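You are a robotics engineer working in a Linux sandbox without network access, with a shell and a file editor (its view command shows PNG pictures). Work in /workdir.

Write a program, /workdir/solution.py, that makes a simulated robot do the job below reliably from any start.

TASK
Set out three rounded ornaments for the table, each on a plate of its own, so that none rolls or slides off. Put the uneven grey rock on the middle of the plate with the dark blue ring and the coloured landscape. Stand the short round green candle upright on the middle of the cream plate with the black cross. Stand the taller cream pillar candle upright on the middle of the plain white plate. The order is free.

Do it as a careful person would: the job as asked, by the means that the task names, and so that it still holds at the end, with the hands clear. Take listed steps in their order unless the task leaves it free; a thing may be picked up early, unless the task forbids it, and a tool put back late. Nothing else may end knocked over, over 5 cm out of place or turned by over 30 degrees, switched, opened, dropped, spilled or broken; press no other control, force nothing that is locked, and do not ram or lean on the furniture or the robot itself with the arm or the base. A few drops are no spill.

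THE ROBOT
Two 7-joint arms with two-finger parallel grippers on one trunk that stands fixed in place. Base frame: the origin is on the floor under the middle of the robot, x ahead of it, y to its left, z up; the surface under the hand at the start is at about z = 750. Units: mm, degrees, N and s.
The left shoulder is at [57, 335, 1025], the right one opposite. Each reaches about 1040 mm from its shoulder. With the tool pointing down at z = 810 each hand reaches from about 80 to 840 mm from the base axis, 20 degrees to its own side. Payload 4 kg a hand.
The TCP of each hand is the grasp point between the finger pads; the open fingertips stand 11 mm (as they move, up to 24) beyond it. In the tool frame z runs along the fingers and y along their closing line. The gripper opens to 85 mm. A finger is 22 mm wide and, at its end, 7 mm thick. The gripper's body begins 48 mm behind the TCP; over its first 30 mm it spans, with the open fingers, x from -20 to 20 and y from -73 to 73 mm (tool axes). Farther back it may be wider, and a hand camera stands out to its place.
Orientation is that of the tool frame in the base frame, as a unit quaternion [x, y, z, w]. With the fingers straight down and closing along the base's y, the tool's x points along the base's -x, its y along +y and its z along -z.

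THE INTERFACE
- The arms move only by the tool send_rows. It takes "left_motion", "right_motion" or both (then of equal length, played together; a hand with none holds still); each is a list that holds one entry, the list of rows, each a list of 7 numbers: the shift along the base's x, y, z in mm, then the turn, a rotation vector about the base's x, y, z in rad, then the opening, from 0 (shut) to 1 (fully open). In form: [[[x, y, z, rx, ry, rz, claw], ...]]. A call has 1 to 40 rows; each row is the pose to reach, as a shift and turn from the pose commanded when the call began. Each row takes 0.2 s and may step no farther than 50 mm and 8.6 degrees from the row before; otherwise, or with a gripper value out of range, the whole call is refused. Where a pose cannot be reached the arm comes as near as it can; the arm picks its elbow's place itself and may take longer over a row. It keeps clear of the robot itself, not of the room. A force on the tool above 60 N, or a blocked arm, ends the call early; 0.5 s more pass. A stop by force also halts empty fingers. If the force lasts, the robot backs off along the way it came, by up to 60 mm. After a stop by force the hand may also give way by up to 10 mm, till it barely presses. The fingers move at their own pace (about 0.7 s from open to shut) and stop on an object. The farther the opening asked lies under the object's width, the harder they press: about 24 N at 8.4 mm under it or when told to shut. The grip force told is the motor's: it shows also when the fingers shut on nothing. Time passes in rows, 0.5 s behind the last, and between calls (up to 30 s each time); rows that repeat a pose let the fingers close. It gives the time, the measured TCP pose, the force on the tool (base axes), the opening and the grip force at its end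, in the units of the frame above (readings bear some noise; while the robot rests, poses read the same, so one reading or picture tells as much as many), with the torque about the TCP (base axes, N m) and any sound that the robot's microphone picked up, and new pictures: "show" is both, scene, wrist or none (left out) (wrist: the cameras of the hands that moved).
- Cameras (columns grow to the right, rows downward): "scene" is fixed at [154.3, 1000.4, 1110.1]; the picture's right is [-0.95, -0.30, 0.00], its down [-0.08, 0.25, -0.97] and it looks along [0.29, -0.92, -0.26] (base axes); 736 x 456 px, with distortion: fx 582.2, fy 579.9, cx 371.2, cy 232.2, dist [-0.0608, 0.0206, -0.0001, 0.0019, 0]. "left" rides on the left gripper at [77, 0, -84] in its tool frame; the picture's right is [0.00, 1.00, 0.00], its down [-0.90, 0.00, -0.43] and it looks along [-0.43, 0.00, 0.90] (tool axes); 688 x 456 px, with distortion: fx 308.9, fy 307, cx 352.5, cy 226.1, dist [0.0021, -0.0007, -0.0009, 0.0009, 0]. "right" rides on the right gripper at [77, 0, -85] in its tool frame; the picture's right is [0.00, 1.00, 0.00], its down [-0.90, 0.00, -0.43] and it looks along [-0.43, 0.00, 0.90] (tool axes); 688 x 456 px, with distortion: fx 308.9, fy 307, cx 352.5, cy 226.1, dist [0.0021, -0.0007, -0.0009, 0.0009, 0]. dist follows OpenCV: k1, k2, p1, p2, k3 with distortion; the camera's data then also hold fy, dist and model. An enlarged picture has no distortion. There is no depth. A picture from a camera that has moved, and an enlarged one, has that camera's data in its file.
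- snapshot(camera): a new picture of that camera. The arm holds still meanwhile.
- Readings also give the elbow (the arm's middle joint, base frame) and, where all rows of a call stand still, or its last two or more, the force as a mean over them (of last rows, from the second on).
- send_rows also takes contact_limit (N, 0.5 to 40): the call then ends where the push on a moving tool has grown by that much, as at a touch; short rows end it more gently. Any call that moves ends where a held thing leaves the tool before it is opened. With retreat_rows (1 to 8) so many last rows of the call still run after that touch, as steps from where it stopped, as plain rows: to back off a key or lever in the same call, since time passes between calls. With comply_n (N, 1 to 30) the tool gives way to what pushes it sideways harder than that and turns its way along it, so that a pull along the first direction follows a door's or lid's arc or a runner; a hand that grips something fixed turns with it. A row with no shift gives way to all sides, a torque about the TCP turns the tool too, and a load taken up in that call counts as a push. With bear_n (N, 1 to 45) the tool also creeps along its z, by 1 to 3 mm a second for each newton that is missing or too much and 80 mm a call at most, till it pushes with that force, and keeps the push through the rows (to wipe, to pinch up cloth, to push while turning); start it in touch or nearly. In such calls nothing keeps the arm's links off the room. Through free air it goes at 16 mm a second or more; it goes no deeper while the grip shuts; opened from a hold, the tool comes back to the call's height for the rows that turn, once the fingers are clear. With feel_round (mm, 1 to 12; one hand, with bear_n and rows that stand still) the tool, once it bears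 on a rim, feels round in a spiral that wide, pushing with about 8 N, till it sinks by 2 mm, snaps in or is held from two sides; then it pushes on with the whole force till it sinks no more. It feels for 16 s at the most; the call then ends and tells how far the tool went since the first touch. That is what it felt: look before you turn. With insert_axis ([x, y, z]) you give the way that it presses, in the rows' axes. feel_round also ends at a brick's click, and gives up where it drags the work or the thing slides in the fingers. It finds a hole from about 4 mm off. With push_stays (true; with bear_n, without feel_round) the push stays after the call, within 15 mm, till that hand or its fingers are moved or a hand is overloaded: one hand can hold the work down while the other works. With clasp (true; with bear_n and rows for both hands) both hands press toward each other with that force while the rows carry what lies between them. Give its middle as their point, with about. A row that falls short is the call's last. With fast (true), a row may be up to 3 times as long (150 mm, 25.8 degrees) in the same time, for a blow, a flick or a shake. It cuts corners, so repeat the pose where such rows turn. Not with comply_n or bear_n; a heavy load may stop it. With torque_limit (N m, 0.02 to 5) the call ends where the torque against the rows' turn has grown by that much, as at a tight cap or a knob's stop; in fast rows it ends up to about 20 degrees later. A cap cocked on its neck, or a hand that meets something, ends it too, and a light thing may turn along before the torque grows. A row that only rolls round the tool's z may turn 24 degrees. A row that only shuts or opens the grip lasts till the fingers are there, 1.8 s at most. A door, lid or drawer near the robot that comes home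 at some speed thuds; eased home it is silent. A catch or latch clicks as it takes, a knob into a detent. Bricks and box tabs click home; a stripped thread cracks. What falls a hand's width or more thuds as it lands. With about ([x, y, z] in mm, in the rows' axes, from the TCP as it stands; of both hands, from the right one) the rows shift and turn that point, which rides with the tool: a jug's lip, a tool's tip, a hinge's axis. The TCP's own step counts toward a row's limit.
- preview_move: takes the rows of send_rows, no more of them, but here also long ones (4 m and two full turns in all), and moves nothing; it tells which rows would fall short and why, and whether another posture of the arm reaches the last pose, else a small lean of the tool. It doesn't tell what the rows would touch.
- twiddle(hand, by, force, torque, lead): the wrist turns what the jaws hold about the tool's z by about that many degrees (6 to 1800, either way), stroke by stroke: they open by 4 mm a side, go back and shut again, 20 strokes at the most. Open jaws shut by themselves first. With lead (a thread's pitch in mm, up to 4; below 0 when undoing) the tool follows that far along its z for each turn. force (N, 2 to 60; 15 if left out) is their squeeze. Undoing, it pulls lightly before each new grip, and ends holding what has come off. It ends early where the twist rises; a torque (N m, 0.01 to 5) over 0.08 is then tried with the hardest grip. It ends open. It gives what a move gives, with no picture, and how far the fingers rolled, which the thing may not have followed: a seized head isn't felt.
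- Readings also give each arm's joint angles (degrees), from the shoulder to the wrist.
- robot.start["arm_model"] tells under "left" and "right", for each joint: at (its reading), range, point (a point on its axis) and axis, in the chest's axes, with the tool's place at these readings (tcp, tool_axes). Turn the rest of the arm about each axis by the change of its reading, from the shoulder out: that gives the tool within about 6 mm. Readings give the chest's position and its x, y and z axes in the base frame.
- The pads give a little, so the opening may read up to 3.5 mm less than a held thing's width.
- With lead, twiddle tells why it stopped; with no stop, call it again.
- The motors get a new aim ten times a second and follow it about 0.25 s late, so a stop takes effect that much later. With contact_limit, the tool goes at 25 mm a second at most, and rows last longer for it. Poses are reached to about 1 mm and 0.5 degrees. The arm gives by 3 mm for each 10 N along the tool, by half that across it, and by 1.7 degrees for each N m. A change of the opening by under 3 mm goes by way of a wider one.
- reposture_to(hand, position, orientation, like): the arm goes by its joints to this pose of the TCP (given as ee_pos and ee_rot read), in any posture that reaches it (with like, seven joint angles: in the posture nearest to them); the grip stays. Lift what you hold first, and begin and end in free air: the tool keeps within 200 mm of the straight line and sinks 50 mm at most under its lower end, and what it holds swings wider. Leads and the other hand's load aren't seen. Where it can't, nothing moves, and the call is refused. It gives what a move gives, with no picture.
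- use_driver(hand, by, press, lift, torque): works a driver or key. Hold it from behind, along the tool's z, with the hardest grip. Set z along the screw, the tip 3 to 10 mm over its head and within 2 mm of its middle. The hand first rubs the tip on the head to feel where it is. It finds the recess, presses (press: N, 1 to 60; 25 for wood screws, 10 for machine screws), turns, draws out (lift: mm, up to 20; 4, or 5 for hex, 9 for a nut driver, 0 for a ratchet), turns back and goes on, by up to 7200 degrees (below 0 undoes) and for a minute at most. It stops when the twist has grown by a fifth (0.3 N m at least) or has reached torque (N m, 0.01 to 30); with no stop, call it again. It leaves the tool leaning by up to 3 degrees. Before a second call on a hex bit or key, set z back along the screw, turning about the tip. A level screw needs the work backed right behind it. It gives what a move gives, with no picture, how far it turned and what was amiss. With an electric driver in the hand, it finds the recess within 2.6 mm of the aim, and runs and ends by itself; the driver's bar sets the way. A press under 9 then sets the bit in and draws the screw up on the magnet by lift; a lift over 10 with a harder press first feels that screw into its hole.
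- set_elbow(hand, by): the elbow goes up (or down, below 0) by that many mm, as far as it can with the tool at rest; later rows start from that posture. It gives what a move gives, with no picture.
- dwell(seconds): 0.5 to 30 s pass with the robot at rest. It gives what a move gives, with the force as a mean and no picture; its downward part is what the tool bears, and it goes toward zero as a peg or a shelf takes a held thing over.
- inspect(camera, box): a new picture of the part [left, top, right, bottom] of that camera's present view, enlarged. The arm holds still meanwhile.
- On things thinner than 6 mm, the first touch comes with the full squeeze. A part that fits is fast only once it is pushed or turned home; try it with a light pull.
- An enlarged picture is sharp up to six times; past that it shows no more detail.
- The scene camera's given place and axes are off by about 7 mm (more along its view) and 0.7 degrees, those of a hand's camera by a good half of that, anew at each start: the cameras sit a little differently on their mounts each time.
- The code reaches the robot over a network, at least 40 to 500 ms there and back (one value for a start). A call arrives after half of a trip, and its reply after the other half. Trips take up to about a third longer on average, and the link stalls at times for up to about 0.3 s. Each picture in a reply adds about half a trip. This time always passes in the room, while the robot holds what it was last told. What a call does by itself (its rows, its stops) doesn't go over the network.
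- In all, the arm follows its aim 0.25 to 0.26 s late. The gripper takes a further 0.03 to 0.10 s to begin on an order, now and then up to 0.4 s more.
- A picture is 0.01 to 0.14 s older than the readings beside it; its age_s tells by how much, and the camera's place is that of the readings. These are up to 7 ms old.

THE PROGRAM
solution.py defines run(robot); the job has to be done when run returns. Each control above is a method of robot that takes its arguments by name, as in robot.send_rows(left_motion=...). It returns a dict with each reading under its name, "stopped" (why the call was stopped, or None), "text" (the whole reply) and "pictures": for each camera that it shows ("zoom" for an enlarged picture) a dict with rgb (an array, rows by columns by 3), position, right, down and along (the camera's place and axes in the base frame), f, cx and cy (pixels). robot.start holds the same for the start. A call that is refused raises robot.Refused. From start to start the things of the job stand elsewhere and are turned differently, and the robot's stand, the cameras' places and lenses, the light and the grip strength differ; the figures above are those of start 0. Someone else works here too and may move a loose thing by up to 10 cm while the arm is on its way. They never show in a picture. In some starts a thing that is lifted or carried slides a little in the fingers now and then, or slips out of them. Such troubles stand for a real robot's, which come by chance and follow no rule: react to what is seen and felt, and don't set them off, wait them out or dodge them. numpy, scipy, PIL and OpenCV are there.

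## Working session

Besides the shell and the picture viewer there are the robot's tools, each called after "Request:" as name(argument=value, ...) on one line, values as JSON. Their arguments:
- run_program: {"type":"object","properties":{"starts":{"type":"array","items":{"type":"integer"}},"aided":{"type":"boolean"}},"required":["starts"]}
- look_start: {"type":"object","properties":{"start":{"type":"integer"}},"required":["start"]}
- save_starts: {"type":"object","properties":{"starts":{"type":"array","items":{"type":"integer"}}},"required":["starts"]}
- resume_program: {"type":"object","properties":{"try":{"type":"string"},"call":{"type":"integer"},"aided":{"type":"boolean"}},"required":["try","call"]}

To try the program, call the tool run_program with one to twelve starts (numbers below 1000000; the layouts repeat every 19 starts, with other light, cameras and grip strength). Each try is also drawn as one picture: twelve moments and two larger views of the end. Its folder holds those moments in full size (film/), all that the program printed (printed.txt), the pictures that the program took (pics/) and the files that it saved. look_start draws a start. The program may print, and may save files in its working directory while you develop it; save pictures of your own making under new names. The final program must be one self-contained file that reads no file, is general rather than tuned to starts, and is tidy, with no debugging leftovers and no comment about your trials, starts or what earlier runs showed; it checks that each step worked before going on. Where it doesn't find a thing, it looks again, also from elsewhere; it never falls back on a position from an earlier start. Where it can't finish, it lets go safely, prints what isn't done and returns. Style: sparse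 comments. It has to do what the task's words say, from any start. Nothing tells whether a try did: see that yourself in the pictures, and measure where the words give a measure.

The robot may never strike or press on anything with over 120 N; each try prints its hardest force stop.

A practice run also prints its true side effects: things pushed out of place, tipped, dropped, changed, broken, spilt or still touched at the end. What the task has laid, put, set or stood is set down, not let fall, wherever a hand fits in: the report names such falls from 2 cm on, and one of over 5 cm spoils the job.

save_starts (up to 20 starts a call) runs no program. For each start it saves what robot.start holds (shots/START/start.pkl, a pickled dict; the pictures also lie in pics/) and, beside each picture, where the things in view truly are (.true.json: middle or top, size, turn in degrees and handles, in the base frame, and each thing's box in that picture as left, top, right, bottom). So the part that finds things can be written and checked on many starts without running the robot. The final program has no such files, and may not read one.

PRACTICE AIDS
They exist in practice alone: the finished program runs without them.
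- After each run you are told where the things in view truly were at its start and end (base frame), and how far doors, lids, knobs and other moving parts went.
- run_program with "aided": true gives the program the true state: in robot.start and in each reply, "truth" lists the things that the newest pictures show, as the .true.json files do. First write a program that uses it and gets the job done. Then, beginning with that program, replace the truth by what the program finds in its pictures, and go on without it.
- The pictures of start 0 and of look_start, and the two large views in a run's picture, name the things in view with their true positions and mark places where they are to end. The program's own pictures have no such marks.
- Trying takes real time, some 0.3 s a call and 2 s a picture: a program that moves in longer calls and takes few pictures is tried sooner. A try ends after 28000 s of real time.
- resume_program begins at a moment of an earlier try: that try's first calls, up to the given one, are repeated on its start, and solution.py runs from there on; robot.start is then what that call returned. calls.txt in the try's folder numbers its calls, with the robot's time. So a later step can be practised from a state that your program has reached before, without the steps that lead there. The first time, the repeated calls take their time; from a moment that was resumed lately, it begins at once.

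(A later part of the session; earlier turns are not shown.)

Request:
run_program(starts=[55,44,68], aided=true)

```text
start 55: the program ran to its end; ended at 1006 s after 627 calls; force stops 0; side effects: none; picture: runs/016_start55/film.png
truly, at the start (base frame, mm): grey rock middle [742.0, -429.0, 773.0], turned 46.0 degrees; painted lake plate middle [317.0, -305.0, 759.0], turned -179.0 degrees; green candle middle [586.0, 122.0, 776.0], turned -174.0 degrees; painted cross plate middle [807.0, 50.0, 759.0], turned 180.0 degrees; cream pillar candle middle [322.0, 272.0, 804.0], turned 103.0 degrees; side plate middle [344.0, 40.0, 760.0], turned -149.0 degrees; smoked plastic grounds cup middle [359.0, -721.0, 778.0], turned 172.0 degrees; black coffee scoop middle [470.0, -730.0, 756.0], turned 142.0 degrees; black chamber stand middle [538.0, -664.0, 786.0], turned 180.0 degrees; paper towel middle [521.0, -634.0, 753.0], its own corners [[638.0, -604.0, 752.0], [442.0, -555.0, 760.0], [410.0, -665.0, 751.0], [614.0, -715.0, 751.0]], 93% lying open; bamboo stirring paddle middle [577.0, -646.0, 772.0], turned 142.0 degrees; igniter button middle [687.0, -597.0, 795.0], slid to -0.0 (shut 0.0, open 4.0); butane burner middle [693.0, -565.0, 792.0], turned 171.0 degrees; gas knob middle [698.0, -528.0, 789.0], turned to 0.0 degrees (shut 0.0, open 120.0); mug middle [650.0, 350.0, 797.0], turned -160.0 degrees
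truly, at the end (base frame, mm): grey rock middle [320.0, -305.0, 791.0], turned 22.0 degrees; painted lake plate middle [317.0, -305.0, 759.0], turned -179.0 degrees; green candle middle [586.0, 122.0, 776.0], turned -174.0 degrees; painted cross plate middle [807.0, 50.0, 759.0], turned 180.0 degrees; cream pillar candle middle [322.0, 272.0, 804.0], turned 103.0 degrees; side plate middle [344.0, 40.0, 760.0], turned -149.0 degrees; bamboo stirring paddle middle [577.0, -646.0, 772.0], turned 142.0 degrees; teaspoon middle [590.0, 480.0, 757.0], turned -10.0 degrees; paper towel middle [521.0, -634.0, 753.0], its own corners [[638.0, -604.0, 752.0], [442.0, -555.0, 760.0], [410.0, -665.0, 751.0], [614.0, -715.0, 751.0]], 93% lying open; black chamber stand middle [538.0, -664.0, 786.0], turned 180.0 degrees; gas knob middle [698.0, -528.0, 789.0], turned to 0.0 degrees (shut 0.0, open 120.0); mug middle [650.0, 350.0, 797.0], turned -160.0 degrees; igniter button middle [687.0, -597.0, 795.0], slid to -0.0 (shut 0.0, open 4.0); black coffee scoop middle [470.0, -730.0, 756.0], turned 142.0 degrees; smoked plastic grounds cup middle [359.0, -721.0, 778.0], turned 172.0 degrees; butane burner middle [693.0, -565.0, 792.0], turned 171.0 degrees
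truly, parts that move: igniter button slides from 0 (shut) to 4 (open) mm: -0 at the start, -0 to -0 on the way, -0 at the end; gas knob turns from 0 (shut) to 120 (open) degrees: 0 at the start, 0 to 0 on the way, 0 at the end
Not done, the grey rock: it could not be set down on the middle of its plate.

start 44: the program ran to its end; ended at 131 s after 91 calls; force stops 0; side effects: none; picture: runs/016_start44/film.png
truly, at the start (base frame, mm): grey rock middle [893.0, -477.0, 773.0], turned -73.0 degrees; painted lake plate middle [482.0, -332.0, 759.0], turned 173.0 degrees; green candle middle [917.0, 137.0, 776.0], turned 52.0 degrees; painted cross plate middle [902.0, -230.0, 759.0], turned 105.0 degrees; cream pillar candle middle [418.0, 223.0, 804.0], turned -147.0 degrees; side plate middle [490.0, 15.0, 760.0], turned 23.0 degrees
truly, at the end (base frame, mm): grey rock middle [484.0, -331.0, 791.0], turned 18.0 degrees; painted lake plate middle [482.0, -332.0, 759.0], turned 173.0 degrees; green candle middle [917.0, 137.0, 776.0], turned 52.0 degrees; painted cross plate middle [902.0, -230.0, 759.0], turned 105.0 degrees; cream pillar candle middle [418.0, 223.0, 804.0], turned -147.0 degrees; side plate middle [490.0, 15.0, 760.0], turned 23.0 degrees; paper towel middle [571.0, -634.0, 753.0], its own corners [[688.0, -604.0, 752.0], [492.0, -555.0, 760.0], [460.0, -665.0, 751.0], [664.0, -715.0, 751.0]], 93% lying open; black chamber stand middle [588.0, -664.0, 786.0], turned 180.0 degrees; bamboo stirring paddle middle [627.0, -646.0, 772.0], turned 142.0 degrees; smoked plastic grounds cup middle [409.0, -721.0, 778.0], turned 172.0 degrees; teaspoon middle [640.0, 480.0, 757.0], turned -10.0 degrees; black coffee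 scoop middle [520.0, -730.0, 756.0], turned 142.0 degrees; mug middle [700.0, 350.0, 797.0], turned -160.0 degrees; gas knob middle [748.0, -528.0, 789.0], turned to 0.0 degrees (shut 0.0, open 120.0); igniter button middle [737.0, -598.0, 795.0], slid to -0.0 (shut 0.0, open 4.0); sponge middle [680.0, 650.0, 766.0]
truly, parts that move: gas knob turns from 0 (shut) to 120 (open) degrees: 0 at the start, 0 to 0 on the way, 0 at the end; igniter button slides from 0 (shut) to 4 (open) mm: -0 at the start, -0 to -0 on the way, -0 at the end

start 68: the program ran to its end; ended at 165 s after 102 calls; force stops 0; side effects: none; picture: runs/016_start68/film.png
truly, at the start (base frame, mm): grey rock middle [527.0, -505.0, 773.0], turned 142.0 degrees; painted lake plate middle [377.0, -278.0, 759.0], turned 132.0 degrees; green candle middle [721.0, 183.0, 776.0], turned -53.0 degrees; painted cross plate middle [771.0, -125.0, 759.0], turned 118.0 degrees; cream pillar candle middle [351.0, 371.0, 804.0], turned -152.0 degrees; side plate middle [404.0, 39.0, 760.0], turned 109.0 degrees; mug middle [650.0, 350.0, 797.0], turned -160.0 degrees; mug middle [800.0, 330.0, 797.0], turned 150.0 degrees; teaspoon middle [590.0, 480.0, 757.0], turned -10.0 degrees; gas knob middle [698.0, -528.0, 789.0], turned to 0.0 degrees (shut 0.0, open 120.0); butane burner middle [693.0, -565.0, 792.0], turned 171.0 degrees; paper towel middle [521.0, -634.0, 753.0], its own corners [[638.0, -604.0, 752.0], [442.0, -555.0, 760.0], [410.0, -665.0, 751.0], [614.0, -715.0, 751.0]], 93% lying open; igniter button middle [687.0, -597.0, 795.0], slid to -0.0 (shut 0.0, open 4.0)
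truly, at the end (base frame, mm): grey rock middle [375.0, -278.0, 791.0], turned -154.0 degrees; painted lake plate middle [377.0, -278.0, 759.0], turned 132.0 degrees; green candle middle [721.0, 183.0, 776.0], turned -53.0 degrees; painted cross plate middle [771.0, -125.0, 759.0], turned 118.0 degrees; cream pillar candle middle [351.0, 371.0, 804.0], turned -152.0 degrees; side plate middle [404.0, 39.0, 760.0], turned 109.0 degrees; teaspoon middle [590.0, 480.0, 757.0], turned -10.0 degrees; bamboo stirring paddle middle [577.0, -646.0, 772.0], turned 142.0 degrees; paper towel middle [521.0, -634.0, 753.0], its own corners [[638.0, -604.0, 752.0], [442.0, -555.0, 760.0], [410.0, -665.0, 751.0], [614.0, -715.0, 751.0]], 93% lying open; black chamber stand middle [538.0, -664.0, 786.0], turned 180.0 degrees; mug middle [650.0, 350.0, 797.0], turned -160.0 degrees; gas knob middle [698.0, -528.0, 789.0], turned to 0.0 degrees (shut 0.0, open 120.0); black coffee scoop middle [470.0, -730.0, 756.0], turned 142.0 degrees; sponge middle [630.0, 650.0, 766.0]; smoked plastic grounds cup middle [359.0, -721.0, 778.0], turned 172.0 degrees; butane burner middle [693.0, -565.0, 792.0], turned 171.0 degrees
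truly, parts that move: gas knob turns from 0 (shut) to 120 (open) degrees: 0 at the start, 0 to 0 on the way, 0 at the end; igniter button slides from 0 (shut) to 4 (open) mm: -0 at the start, -0 to -0 on the way, -0 at the end
```

```bash
cd /workdir; for r in runs/016_*; do echo $r; grep -E "see.*grey|PRINT|grip (left|right) 0" $r/notes.txt | sed -E 's/rise 90//; s/ \[-?[0-9.]+, .*//' | cut -c1-120 | tail -n +4 | head -12; done
```

```text
runs/016_start44
[65] see 13 grey rock [ 475.1 -328.7  791.5] yaw 330  m 0.79 s 1.00 ERR 8.7 true yaw -2.0 tilt 0
[67] see 14 grey rock [ 479.7 -324.3  791.5] yaw 168  m 0.78 s 1.00 ERR 10.0 true yaw -2.0 tilt 0
[69] see 15 grey rock [ 480.1 -326.2  791.5] yaw 176  m 0.82 s 1.00 ERR 8.1 true yaw -2.0 tilt 0
[76] grip right 0 39.0
[93] see 19 grey rock [ 468.2 -326.8  791.5] yaw 335  m 0.69 s 1.00 ERR 15.7 true yaw 17.0 tilt 0
[97] see 20 grey rock [ 481.3 -329.3  791.5] yaw 365  m 0.83 s 1.00 ERR 3.2 true yaw 17.0 tilt 0
[103] see 21 grey rock [ 477.3 -325.7  791.5] yaw 372  m 0.80 s 1.00 ERR 8.5 true yaw 17.0 tilt 0
[110] grip right 0 38.8
[126] see 25 grey rock [ 479.4 -325.4  791.5] yaw 12  m 0.77 s 1.00 ERR 7.3 true yaw 18.0 tilt 0
[128] see 26 grey rock [ 479.4 -325.8  791.5] yaw 13  m 0.79 s 1.00 ERR 6.9 true yaw 18.0 tilt 0
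[131] PRINT The grey rock stands on the landscape plate.
runs/016_start55
[74] see 13 grey rock [ 303.2 -301.4  791.5] yaw 163  m 0.74 s 1.00 ERR 13.1 true yaw 24.0 tilt 0
[84] see 14 grey rock [ 314.3 -300.5  791.5] yaw 13  m 0.87 s 1.00 ERR 3.9 true yaw 24.0 tilt 0
[90] see 15 grey rock [ 311.4 -297.8  791.5] yaw 22  m 0.84 s 1.00 ERR 7.7 true yaw 24.0 tilt 0
[96] grip right 0 39.0
[120] see 19 grey rock [ 306.  -301.4  791.5] yaw 163  m 0.87 s 1.00 ERR 13.2 true yaw 25.0 tilt 0
[130] see 20 grey rock [ 317.7 -300.6  791.5] yaw 193  m 0.88 s 1.00 ERR 3.6 true yaw 25.0 tilt 0
[136] see 21 grey rock [ 313.2 -297.2  791.5] yaw 22  m 0.85 s 1.00 ERR 8.9 true yaw 25.0 tilt 0
[143] grip right 0 39.4
[167] see 25 grey rock [ 306.6 -302.1  791.5] yaw 342  m 0.83 s 1.00 ERR 13.7 true yaw 25.0 tilt 0
[176] see 26 grey rock [ 319.  -302.2  791.5] yaw 13  m 0.86 s 1.00 ERR 3.0 true yaw 25.0 tilt 0
[182] see 27 grey rock [ 314.6 -297.4  791.5] yaw 21  m 0.82 s 1.00 ERR 9.3 true yaw 25.0 tilt 0
[190] grip right 0 39.2
runs/016_start68
[67] see 13 grey rock [ 383.8 -282.6  791.5] yaw 152  m 0.86 s 1.00 ERR 9.6 true yaw 149.0 tilt 0
[77] see 14 grey rock [ 392.6 -288.1  791.5] yaw 157  m 0.72 s 1.00 ERR 19.9 true yaw 149.0 tilt 0
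[78] see 15 grey rock [ 375.  -280.3  791.5] yaw 140  m 0.77 s 1.00 ERR 3.5 true yaw 149.0 tilt 0
[81] see 16 grey rock [ 388.8 -285.   791.5] yaw 150  m 0.82 s 1.00 ERR 15.1 true yaw 149.0 tilt 0
[83] see 17 grey rock [ 392.1 -287.7  791.5] yaw 157  m 0.72 s 1.00 ERR 19.4 true yaw 149.0 tilt 0
[90] grip right 0 39.7
[115] see 21 grey rock [ 362.5 -278.   791.5] yaw 192  m 0.82 s 1.00 ERR 8.5 true yaw -167.0 tilt 0
[125] see 22 grey rock [ 354.9 -280.1  791.5] yaw 360  m 0.88 s 1.00 ERR 1.4 true yaw -167.0 tilt 0
[127] see 23 grey rock [ 354.6 -280.1  791.5] yaw 358  m 0.86 s 1.00 ERR 1.2 true yaw -167.0 tilt 0
[134] grip right 0 39.0
[158] see 27 grey rock [ 376.1 -278.3  791.5] yaw 369  m 0.71 s 1.00 ERR 1.1 true yaw -154.0 tilt 0
[160] see 28 grey rock [ 376.5 -277.9  791.5] yaw 369  m 0.71 s 1.00 ERR 1.5 true yaw -154.0 tilt 0
```

```bash
cd /workdir && ls && ls dev src && cat dev/build.sh && wc -l src/* && cat src/a_head.py src/b_view.py
```

```text
__pycache__
dev
pics
runs
shots
solution.py
src
start0
view
dev:
build.sh
colours.py
cov.py
data.py
dims.py
dims2.py
evalfind.py
exp1.py
feat.pkl
feat.py
good_v1.py
kin.py
lg.py
lib0.py
only_survey.py
paint.py
paint2.py
pat.py
plansweep.py
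plantest.py
probe1.py
rep.py
replay.py
res.pkl
rk.py
rock3.py
rockon.py
rockon2.py
rp2.py
sheet.py
showbad.py
side.py
src_v1
src_v2
stress.py
sub.py
summ.py
tail_dev.py
tail_log.py
tight.py
topple.py
truemounts.pkl
truthworld.py

src:
a_head.py
b_view.py
c2_world.py
c_find.py
d_plan.py
e_arms.py
f_job.py
#!/bin/bash
cd /workdir
cat src/a_head.py src/b_view.py <(printf '\n\n') src/c_find.py src/c2_world.py src/d_plan.py src/e_arms.py src/f_job.py "$@" | cat -s | python -c "
import sys,re
s=sys.stdin.read()
s=re.sub(r'\n+(?=\n(def |class |@dataclass|# A pose))','\n\n',s)
s=re.sub(r'(@dataclass|toward the left\.)\n+','\\\\1\n',s)
open('solution.py','w').write(s)"
python -m py_compile solution.py && wc -l solution.py
  114 src/a_head.py
  115 src/b_view.py
  150 src/c2_world.py
  134 src/c_find.py
  154 src/d_plan.py
  130 src/e_arms.py
  192 src/f_job.py
  989 total
"""Stands a rock and two candles on the middles of their plates."""
import itertools
from contextlib import suppress
from dataclasses import dataclass, replace

import cv2
import numpy as np
from scipy import ndimage
from scipy.optimize import least_squares
from scipy.spatial.transform import Rotation as Rot

TABLE = 750.0
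ROCK, GREEN, PILLAR = "grey rock", "green candle", "cream pillar candle"
LAKE, CROSS, WHITE = "landscape plate", "cross plate", "white plate"
JOBS = {ROCK: LAKE, GREEN: CROSS, PILLAR: WHITE}
# radius, height
SIZE = {ROCK: (44.0, 47.0), GREEN: (33.0, 46.0), PILLAR: (36.0, 100.0),
        LAKE: (118.4, 18.0), CROSS: (121.4, 18.0), WHITE: (100.0, 21.0)}
WELL = {LAKE: 18.0, CROSS: 18.0, WHITE: 6.0}  # height of each plate's middle
OVAL = {CROSS: 5.8}
BEVEL = {GREEN: 2.5, PILLAR: 0.2}
AREA = (140, 1150), (-800, 800)
NEARBY = 170.0

SIDE = {"left": 1, "right": -1}
UPPER_ARM, FOREARM, WRIST = 421.0, 314.0, 310.0
LENS, LENS_TILT = np.array([77.0, 0.0, -85.0]), 25.5
# The open hand as balls (x, y, z, radius) in the tool frame; the first two are the fingertips.
HAND = np.array([[0, 46, 3, 11], [0, -46, 3, 11], [0, 52, -20, 14], [0, -52, -20, 14],
                 [0, 57, -48, 18], [0, -57, -48, 18], [0, 40, -72, 22], [0, -40, -72, 22],
                 [82, 0, -95, 30], [0, 0, -105, 40], [0, 0, -155, 46], [55, 0, -180, 38],
                 [0, 0, -210, 48], [0, 0, -260, 48], [0, 0, -315, 52]], float)
TRAVEL = TABLE + 230
APPROACH, LIFT, SAG = 85.0, 47.0, 15.0
REST, REST_JOINTS = np.array([450.0, 490.0, 1050.0, 0, 0, 0]), [-23, 18, 0, 85, 0, 75, 23]
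# x, y, yaw and pitch of the left hand; the right hand mirrors it
SWEEP = [(450, 330, -90, 35), (490, 380, 0, 6), (490, 300, 65, 30), (700, 260, 0, 30)]
SWEEP_SHIFTS = [(0, 0), (60, -60), (10, 90)]
GRIP = {ROCK: (28, 58), GREEN: (63, 72), PILLAR: (67, 76)}  # openings of a sound hold
CENTRED = {ROCK: 15.0, GREEN: 10.0, PILLAR: 10.0}
TRIES, ROUNDS = 7, 3


@dataclass
class Thing:
    centre: np.ndarray
    yaw: float = 0.0  # of the rock's long axis, or toward a lying candle's wick
    rise: float = 90.0  # of a candle's wick: 90 upright, 0 lying, -90 upside down
    match: float = 1.0  # share of the visible outline that the picture bears out
    sight: float = 1.0  # share of the outline that was in sight
    ranged: bool = False  # whether its distance comes from its apparent size


# A pose is (x, y, z, yaw, pitch, roll). At zero angles the fingers point down and the camera is
# on the +x side; pitch swings the fingers toward the camera's side, roll toward the left.
def attitude(pose):
    pose = np.asarray(pose, float)
    angles = np.stack([pose[..., 3], pose[..., 5] + 180.0, pose[..., 4]], -1)
    return Rot.from_euler("ZXY", angles, degrees=True)


def wrap(angle):
    return (angle + 180.0) % 360.0 - 180.0


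def gap(a, b):
    return np.linalg.norm(np.asarray(a)[..., :2] - np.asarray(b)[..., :2], axis=-1)


def shoulder(hand):
    return np.array([60.0, 330.0 * SIDE[hand], 1025.0])


def bearing(hand, point):
    d = np.asarray(point)[..., :2] - shoulder(hand)[:2]
    return np.degrees(np.arctan2(d[..., 1], d[..., 0]))


def backed(pose, distance):
    out = np.array(pose, float)
    out[..., :3] -= distance * attitude(pose).apply([0.0, 0.0, 1.0])
    return out


def raised(pose, height):
    return pose + np.array([0, 0, height, 0, 0, 0])


def table_of(*columns):
    return np.stack([c.ravel() for c in np.meshgrid(*columns, indexing="ij")], 1).astype(float)


def strain(hand, poses):
    """How awkward the poses are for the arm, with its elbow up; infinite out of reach or at the idle hand."""
    tool = attitude(poses).apply([0.0, 0.0, 1.0])
    wrist = poses[:, :3] - WRIST * tool
    arm = wrist - shoulder(hand)
    span = np.linalg.norm(arm, axis=1)
    along = arm / span[:, None]
    up = [0.0, 0.0, 1.0] - along * along[:, 2:]
    up /= np.linalg.norm(up, axis=1, keepdims=True)
    cos = np.clip((FOREARM ** 2 + span ** 2 - UPPER_ARM ** 2) / (2 * FOREARM * span), -1, 1)[:, None]
    forearm = along * cos - up * np.sqrt(1 - cos ** 2)
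    bend = np.degrees(np.arccos(np.clip((forearm * tool).sum(1), -1, 1)))
    twist = np.abs(poses[:, 3] - bearing(hand, wrist))
    # With the elbow right over the shoulder, the shoulder's joints wind up against one another.
    elbow_out = gap(wrist, shoulder(hand)) - FOREARM * np.linalg.norm(forearm[:, :2], axis=1)
    idle = REST * [1, -SIDE[hand], 1, 1, 1, 1]
    cost = (np.maximum(span - 700, 0) + np.maximum(310 - span, 0)) / 3 + twist / 15
    cost += np.maximum(twist - 90, 0) / 4 + np.maximum(20 - bend, 0) / 4 + np.maximum(60 - elbow_out, 0) / 12
    fits = (span < 725) & (span > 265) & (bend < 108) & (twist < 135) & (arm[:, 0] > 60)
    return np.where(fits & (gap(poses, idle) > 230) & (gap(wrist, idle) > 230), cost, np.inf)


def ramp(value, zero, one):
    return np.clip((value - zero) / (one - zero), 0, 1)


def circle(count):
    angle = np.arange(count) * 2 * np.pi / count
    return np.column_stack([np.cos(angle), np.sin(angle), 0 * angle])


def centre_height(name, rise):
    radius, height = SIZE[name]
    return radius if rise == 0 else height / 2


def axes_of(thing):
    return Rot.from_euler("ZY", [thing.yaw, 90 - thing.rise], degrees=True)


def model(name, thing):
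    """Points whose hull is the thing's outline."""
    radius, height = SIZE[name]
    if name == ROCK:
        points = np.concatenate([circle(24) * np.cos(a) + [0, 0, np.sin(a)] for a in np.linspace(-1.2, 1.2, 7)])
        points *= [42, 20, 22]
    elif name in WELL:
        points = circle(72) * [radius + OVAL.get(name, 0), radius - OVAL.get(name, 0), 0] + [0, 0, height / 2 - 2]
    else:
        bevel = BEVEL[name]
        points = np.concatenate([circle(36) * r + [0, 0, end * z] for end in (-1, 1)
                                 for r, z in [(radius - bevel, height / 2), (radius, height / 2 - 2 * bevel)]])
    return thing.centre + axes_of(thing).apply(points)


class View:
    """A hand camera's picture: its geometry, what the fingers leave free, and its colour cues."""

    def __init__(self, hand, picture, opening, mount):
        self.hand = hand
        rgb = np.asarray(picture["rgb"], np.float32)
        self.given = np.array(picture["position"], float)
        self.given_axes = np.array([picture[k] for k in ("right", "down", "along")], float)
        self.focal = np.array([picture["f"], picture.get("fy", picture["f"])])
        self.middle = np.array([picture["cx"], picture["cy"]])
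        self.set_mount(mount)
        lens = np.array([[self.focal[0], 0, self.middle[0]], [0, self.focal[1], self.middle[1]], [0, 0, 1]])
        dist = np.array(picture.get("dist", np.zeros(5)), float)
        maps = cv2.initUndistortRectifyMap(lens, dist, None, lens, rgb.shape[1::-1], cv2.CV_32FC1)
        rgb = cv2.remap(rgb, *maps, cv2.INTER_LINEAR, borderMode=cv2.BORDER_REPLICATE)

        rows, columns = np.indices(rgb.shape[:2])
        aside = np.abs(columns - self.middle[0]) / self.focal[0] - opening / 238
        below = (rows - self.middle[1]) / self.focal[1]
        between = (aside < -0.06) & (below < 0.56)
        self.free = (between | (below < 0.07 + 0.38 * np.maximum(aside - 0.15, 0))).astype(np.float32)
        self.read_colours(rgb)

    def read_colours(self, rgb):
        """Logarithmic colour ratios, taken against the bare table so that exposure and cast drop out."""
        r, g, b = np.log(cv2.GaussianBlur(rgb, (0, 0), 0.7) + 4).transpose(2, 0, 1)
        red, yellow = r - g, g - b
        wood = (red > 0.2) & (yellow > 0.38) & (r > 4.7) & (self.free > 0)
        usual = [np.median(c[wood]) if wood.sum() > 500 else d for c, d in [(red, 0.42), (g, 4.85), (b, 4.2)]]
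        red = red - 0.7 * (usual[0] - 0.42)
        self.light = light = g - usual[1]
        green = ramp(yellow - 2 * red, 0.15, 0.85)
        pale = ramp(b - usual[2], 0.1, 1.1)
        self.table = ramp(red, 0.12, 0.2) * ramp(red + 0.35 * light, 0.17, 0.27) * ramp(light, -0.9, -0.6)
        self.cue = {
            LAKE: pale, CROSS: pale, WHITE: pale, GREEN: green,
            PILLAR: ramp(yellow, 0.15, 0.31) * ramp(red, 0.38, 0.2) * ramp(light, -0.5, 0) * (1 - green),
            ROCK: (ramp(light, 0.1, -0.2) * ramp(yellow + 0.2 * light, 0.45, 0.3) * ramp(yellow, 0.08, 0.2)
                   * ramp(red, 0.04, 0.13) * ramp(red + 0.15 * light, 0.33, 0.23) * ramp(yellow - red, 0.26, 0.16))}

    def set_mount(self, mount):
        self.eye = self.given + mount[:3] @ self.given_axes
        self.axes = Rot.from_rotvec(mount[3:], degrees=True).as_matrix() @ self.given_axes

    def project(self, points):
        local = (points - self.eye) @ self.axes.T
        return local[..., :2] / np.maximum(local[..., 2:], 1e-3) * self.focal + self.middle

    def onto(self, pixels, height):
        rays = (pixels - self.middle) / self.focal @ self.axes[:2] + self.axes[2]
        return self.eye + rays * (height - self.eye[2]) / np.minimum(rays[..., 2:], -1e-3)

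    @staticmethod
    def read(image, pixels):
        pixels = np.clip(pixels, -9, 2000).astype(np.float32)
        flat = pixels.reshape(-1, pixels.shape[-2], 2)
        return cv2.remap(image, flat, None, cv2.INTER_LINEAR).reshape(pixels.shape[:-1])

    def sample(self, image, points):
        """The image's values at those of the points that are in plain sight."""
        pixels = self.project(points)
        return self.read(image, pixels)[self.read(self.free, pixels) > 0.99]

    def silhouette(self, points, margin):
        mask = np.zeros(self.free.shape, np.uint8)
        hull = cv2.convexHull(np.clip(self.project(points), -3000, 3000).astype(np.int32))
        cv2.fillConvexPoly(mask, hull, 1)
        return cv2.polylines(mask, [hull], True, 1, 2 * margin + 1) > 0

    def outline(self, points):
        """Evenly spaced points of the silhouette's edge, and its outward normals in the picture."""
        pixels = self.project(points)
        loop = cv2.convexHull(pixels.astype(np.float32), returnPoints=False)[:, 0]
        loop = np.append(loop, loop[0])
        length = np.append(0, np.cumsum(np.linalg.norm(np.diff(pixels[loop], axis=0), axis=1)))
        marks = np.arange(72) * length[-1] / 72
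        edge = np.column_stack([np.interp(marks, length, points[loop, k]) for k in range(3)])
        pixels = self.project(edge)
        normals = (np.roll(pixels, -1, 0) - np.roll(pixels, 1, 0))[:, ::-1] * [1, -1]
        return edge, normals / np.maximum(np.linalg.norm(normals, axis=1, keepdims=True), 1e-6)
```

```bash
cd /workdir && cat src/c_find.py src/c2_world.py
```

```text
def candidates(view, name, height, near):
    """Pixels where the cue stands out from its surroundings at about the thing's size."""
    xs, ys = np.arange(*AREA[0], 4), np.arange(*AREA[1], 4)
    grid = table_of(xs, ys, [height]).reshape(len(xs), len(ys), 3)
    pixels = view.project(grid)
    free = view.read(view.free, pixels)
    cue = view.read(view.cue[name], pixels) * free
    radius = SIZE[name][0]
    inner = (radius - 22, radius - 6) if name in WELL else (0, 17 if name == ROCK else 26)
    span = np.arange(-((radius + 24) // 4), (radius + 24) // 4 + 1) * 4
    distance = np.hypot(*np.meshgrid(span, span))
    means = []
    for low, high in (inner, (radius + 7, radius + 22)):
        kernel = ((distance >= low) & (distance <= high)).astype(np.float32)
        total, seen = (cv2.filter2D(m, -1, kernel / kernel.sum(), borderType=cv2.BORDER_CONSTANT) for m in (cue, free))
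        means.append(np.where(seen > 0.3, total / np.maximum(seen, 0.3), np.nan))
    score = np.nan_to_num(means[0] - means[1])
    if near is not None:
        score[gap(view.onto(pixels, near[2]), near) > NEARBY] = 0
    found = []
    while len(found) < 4 and score.max() > 0.2:
        best = np.unravel_index(score.argmax(), score.shape)
        found.append(pixels[best])
        score[gap(grid, grid[best]) < radius + 15] = 0
    return found


def contrast(view, name, thing, band, shifts):
    """The cue's drop across the outline for each shift of the thing, and where that is in sight."""
    edge, normals = view.outline(model(name, thing))
    pixels = view.project(edge + shifts[:, None])
    step = max(band * view.focal[0] / np.linalg.norm(thing.centre - view.eye), 2.0) * normals
    seen = view.read(view.free, pixels + step) * view.read(view.free, pixels - step) > 0.99
    drop = sum(view.read(view.cue[name], pixels - k * step) - view.read(view.cue[name], pixels + k * step)
               for k in (0.35, 0.65, 1.0)) / 3
    return drop * seen, seen


def fit(view, name, thing):
    """Slides and turns the thing's outline onto the edge in the picture, coarsely and then finely.

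    A plate in full view also slides along the line of sight, so that its size tells its distance."""
    slack = 6.0 if name == ROCK else 0.0
    turns = name in (ROCK, CROSS) or thing.rise == 0
    depths = [0]
    for step, count, band, yaws in [(4, 6, 8, range(0, 180, 15)), (1.5, 3, 4, range(-10, 11, 5)), (0.4, 4, 2, (-2, 0, 2))]:
        line = (thing.centre - view.eye) / np.linalg.norm(thing.centre - view.eye)
        span = range(-count, count + 1)
        shifts = step * table_of(span, span, depths) @ [[1, 0, 0], [0, 1, 0], 4 * line]
        options = []
        for yaw in yaws if turns else [0]:
            turned = replace(thing, yaw=thing.yaw + yaw)
            drop, seen = contrast(view, name, turned, max(band, slack), shifts)
            score = drop.sum(1) / (np.maximum(seen.sum(1), 20) + 10)
            best = score.argmax()
            options.append((score[best], replace(turned, centre=thing.centre + shifts[best], sight=seen[best].mean())))
        thing = max(options, key=lambda o: o[0])[1]
        if name in WELL and band == 8 and thing.sight > 0.75:
            depths = range(-4, 5)
    drop, seen = contrast(view, name, thing, max(3.5, slack), np.zeros((1, 3)))
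    match = ramp(drop, 0.05, 0.3).sum() / max(seen.sum(), 1)
    return replace(thing, match=match, sight=seen.mean(), ranged=len(depths) > 1)


def rings(thing, radii, height):
    return np.concatenate([circle(48) * r for r in radii]) + [*thing.centre[:2], height]


def looks_right(view, name, thing):
    """Whether the inside of a fitted outline is what the thing shows there."""
    if name in WELL:
        band = view.sample(view.light, rings(thing, (70, 76, 82), thing.centre[2] + SIZE[name][1] / 2))
        return len(band) < 30 or (np.median(np.abs(np.diff(band))) > 0.06) == (name == LAKE)
    points = model(name, thing)
    if name == PILLAR and thing.rise:
        inside = rings(thing, (12, 20, 27), points[:, 2].max())
    else:
        inside = thing.centre + np.concatenate([(points - thing.centre) * k for k in (0.3, 0.6)])
    values, light = view.sample(view.cue[name], inside), view.sample(view.light, inside)
    if len(values) < len(inside) / 2 or values.mean() < 0.75:
        return False
    return name != ROCK or (light.mean() > -1.3 and light.std() < 0.3)


def find(view, name, floor_at, known=None):
    """Every good fit of the thing in the picture; near its known place, if that is given."""
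    guesses = [] if known is None else [replace(known, rise=abs(known.rise))]
    for pixel in candidates(view, name, TABLE + 0.8 * SIZE[name][1], known and known.centre):
        for rise in (90, 0) if name in BEVEL else (90,):
            lift = centre_height(name, rise)
            level = lift * (1.5 if rise else 1)
            floor = TABLE if name in WELL else floor_at(view.onto(pixel, TABLE + level))
            guesses.append(Thing(np.append(view.onto(pixel, floor + level)[:2], floor + lift), 0.0, rise))
    fits = [fit(view, name, guess) for guess in guesses]
    sight, match = (0.7, 0.65) if known is None else (0.32, 0.55)
    match = 0.72 if name in WELL else match
    return [t for t in fits if t.sight > sight and t.match > match + 0.12 * (t.rise == 0) and looks_right(view, name, t)]


def merit(thing):
    return thing.match + thing.sight / 4 + 0.06 * np.sign(thing.rise)


def in_sight(view, name, thing):
    """Whether enough of the thing's outline would show for it to be found."""
    return contrast(view, name, thing, 3.5, np.zeros((1, 3)))[1].mean() > 0.38


def in_place(view, name, thing):
    """Whether the thing's colour fills its expected silhouette and not what lies around that."""
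    points = model(name, thing)
    margin = int(14 * view.focal[0] / np.linalg.norm(thing.centre - view.eye))
    inside = view.silhouette(points, 0) & (view.free > 0)
    around = view.silhouette(points, margin) & (view.free > 0) & ~inside
    return inside.any() and around.any() and view.cue[name][inside].mean() - view.cue[name][around].mean() > 0.42


def shows_wick(view, name, thing):
    """Whether there is a small dark mark where the candle's wick should be."""
    tip = thing.centre + axes_of(thing).apply([0, 0, SIZE[name][1] / 2 + 3])
    size = int(3 * view.focal[0] / np.linalg.norm(tip - view.eye)) * 2 + 3
    marks = cv2.morphologyEx(view.light, cv2.MORPH_BLACKHAT, np.ones((size, size), np.uint8))
    return marks[view.silhouette(tip + 5 * np.concatenate([np.eye(3), -np.eye(3)]), 1)].max(initial=0) > 0.08


def with_wick(view, name, thing, known):
    """The fitted candle, turned the way its wick points."""
    if thing.rise:
        return thing if shows_wick(view, name, thing) else replace(thing, rise=-90)
    beyond = (view.eye - thing.centre) @ axes_of(thing).apply([0, 0, 1])
    if abs(beyond) < SIZE[name][1] / 2 + 70:
        return replace(thing, yaw=known.yaw + wrap(2 * (thing.yaw - known.yaw)) / 2)
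    facing = replace(thing, yaw=thing.yaw + 180 * (beyond < 0))
    return replace(facing, yaw=facing.yaw + 180 * (not shows_wick(view, name, facing)))


def agreed(sightings):
    """The largest group of sightings (view, thing) that put the thing in the same place."""
    sightings = sorted(sightings, key=lambda s: merit(s[1]))
    groups = [{view: t for view, t in sightings if gap(t.centre, seed.centre) < 28 and t.rise == seed.rise}
              for _, seed in sightings[::-1]]
    return max(groups, key=lambda group: sum(t.match ** 4 * t.sight for t in group.values()), default={})


def true_height(name, thing):
    return TABLE + SIZE[name][1] / 2 if name in WELL else thing.centre[2]


class Mounts:
    """Each camera's mount correction, such that its views of things that stood still agree."""

    def __init__(self):
        self.of = {hand: np.zeros(6) for hand in SIDE}
        self.marks = []

    def add(self, track, view, thing, height):
        ray = view.axes @ (thing.centre - view.eye)
        weight = thing.match ** 4 * thing.sight ** 2 * 700 / (np.linalg.norm(ray) + 300)
        side = list(SIDE).index(view.hand)
        self.marks.append((track, side, view.given, view.given_axes, ray, height, thing.ranged, weight))

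    def solve(self):
        track, side, given, axes, ray, height, ranged, weight = map(np.array, zip(*self.marks))
        shares = (track[:, None] == track) * weight ** 2
        shares /= shares.sum(1, keepdims=True)

        def errors(x):
            mount = x.reshape(2, 6)[side]
            eye = given + np.einsum("ni,nij->nj", mount[:, :3], axes)
            way = np.einsum("ni,nij->nj", Rot.from_rotvec(-mount[:, 3:], degrees=True).apply(ray), axes)
            hits = eye[:, :2] + way[:, :2] * ((height - eye[:, 2]) / way[:, 2])[:, None]
            misses = np.column_stack([hits - shares @ hits, (eye[:, 2] + way[:, 2] - height) * ranged / 2])
            return np.append(misses * weight[:, None], x / np.tile([3, 3, 8, 0.3, 0.3, 0.3], 2))

        self.of = dict(zip(SIDE, least_squares(errors, np.zeros(12), loss="soft_l1").x.reshape(2, 6)))


class Clutter:
    """The room that other things may take up: whatever no picture has shown to be over bare table."""
    CELL = np.array([10.0, 10.0, 15.0])

    def __init__(self):
        spans = [np.arange(*span, step) for span, step in zip([*AREA, (TABLE, TABLE + 380)], self.CELL)]
        self.cells = table_of(*spans).reshape(*map(len, spans), 3)
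        self.seen = np.zeros(self.cells.shape[:3], bool)
        self.empty = self.seen.copy()
        self.table = self.room = None

    def carve(self, views, things):
        for view in views:
            pixels = view.project(self.cells)
            free = view.read(view.free, pixels) > 0.99
            self.seen |= free
            self.empty |= free & (view.read(cv2.medianBlur(view.table, 5), pixels) > 0.6)
        for name, thing in things.items():
            self.empty[gap(self.cells[:, :, 0], thing.centre) < SIZE[name][0] + 18] = True
        bare = ndimage.binary_opening(self.empty[..., 0], iterations=4).astype(np.uint8)
        if bare.any():
            cv2.fillConvexPoly(bare, cv2.convexHull(cv2.findNonZero(bare)), 1)
        self.table = ndimage.binary_erosion(bare, iterations=3)
        solid = self.seen & ~self.empty
        feet = solid[..., 0] & self.table
        solid &= ndimage.binary_dilation(feet, iterations=3)[..., None]
        solid &= ~np.logical_or.accumulate(np.logical_or.accumulate(solid, 2) & ~solid, 2)
        parts = ndimage.label(solid)[0]
        solid &= np.isin(parts, parts[..., 0][feet])
        outside, inside = (ndimage.distance_transform_edt(m, self.CELL) for m in (~solid, solid))
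        self.room = outside - inside - 5

    def distance(self, points):
        index = np.moveaxis((points - self.cells[0, 0, 0]) / self.CELL, -1, 0)
        return ndimage.map_coordinates(self.room, index, order=1, mode="nearest")


class World:
    def __init__(self):
        self.things = {}
        self.tracks = {}  # a thing's track lasts for as long as it stands still
        self.numbers = itertools.count()
        self.mounts = Mounts()
        self.clutter = Clutter()
        self.failures = []  # transfers that did not work

    def plate_under(self, point):
        return next((p for p in WELL if p in self.things and gap(self.things[p].centre, point) < SIZE[p][0]), None)

    def floor_at(self, point):
        return TABLE + WELL.get(self.plate_under(point), 0)

    def expect(self, name, thing):
        self.things[name] = thing
        self.tracks[name] = next(self.numbers)

    def adopt(self, name, sightings):
        """Takes the thing's place from the most direct sighting, after all have refined the mounts."""
        view, thing = min(sightings.items(), key=lambda s: gap(s[0].eye, s[1].centre) - 1000 * s[1].sight)
        pixel, height = view.project(thing.centre), true_height(name, thing)
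        if name != ROCK and thing.rise:
            for sighting in sightings.items():
                self.mounts.add(self.tracks[name], *sighting, height)
            self.mounts.solve()
        view.set_mount(self.mounts.of[view.hand])
        self.things[name] = replace(thing, centre=view.onto(pixel, height))

    def search(self, views, names):
        """Looks for things anywhere in several pictures, the plates first."""
        for name in sorted(names, key=lambda n: n not in WELL):
            sightings = agreed([(view, thing) for view in views for thing in find(view, name, self.floor_at)])
            if sightings:
                self.tracks[name] = next(self.numbers)
                self.adopt(name, sightings)
            for view in views:
                view.set_mount(self.mounts.of[view.hand])
        self.clutter.carve(views, self.things)

    def observe(self, view, name):
        """Looks for a thing around its known place; tells whether it was seen."""
        known = self.things[name]
        found = find(view, name, self.floor_at, known)
        if not found:
            return False
        thing = max((with_wick(view, name, t, known) if name in BEVEL else t for t in found), key=merit)
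        if gap(thing.centre, known.centre) > 10:
            self.expect(name, thing)
        self.adopt(name, {view: thing})
        return True

    def distance(self, points, ignore):
        """How far the points are from everything on the table but the ignored things."""
        room = self.clutter.distance(points)
        for name, thing in self.things.items():
            if name not in ignore:
                radius, half = SIZE[name][0], centre_height(name, thing.rise)
                radius = radius if thing.rise else np.hypot(radius, SIZE[name][1] / 2)
                aside, above = gap(points, thing.centre) - radius, points[..., 2] - thing.centre[2] - half
                room = np.minimum(room, np.hypot(np.maximum(aside, 0), np.maximum(above, 0))
                                  + np.minimum(np.maximum(aside, above), 0))
        return room

    def free_spots(self, name, goal):
        inside = ndimage.binary_erosion(self.clutter.table, iterations=6)
        spots = self.clutter.cells[::4, ::4, 0][inside[::4, ::4]]
        spots = spots[self.distance(spots + [0, 0, 10], [name]) > 75]
        return spots[np.argsort(gap(spots, goal) + gap(spots, self.things[name].centre) + gap(spots, [600, 0]))][:12:2]
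```

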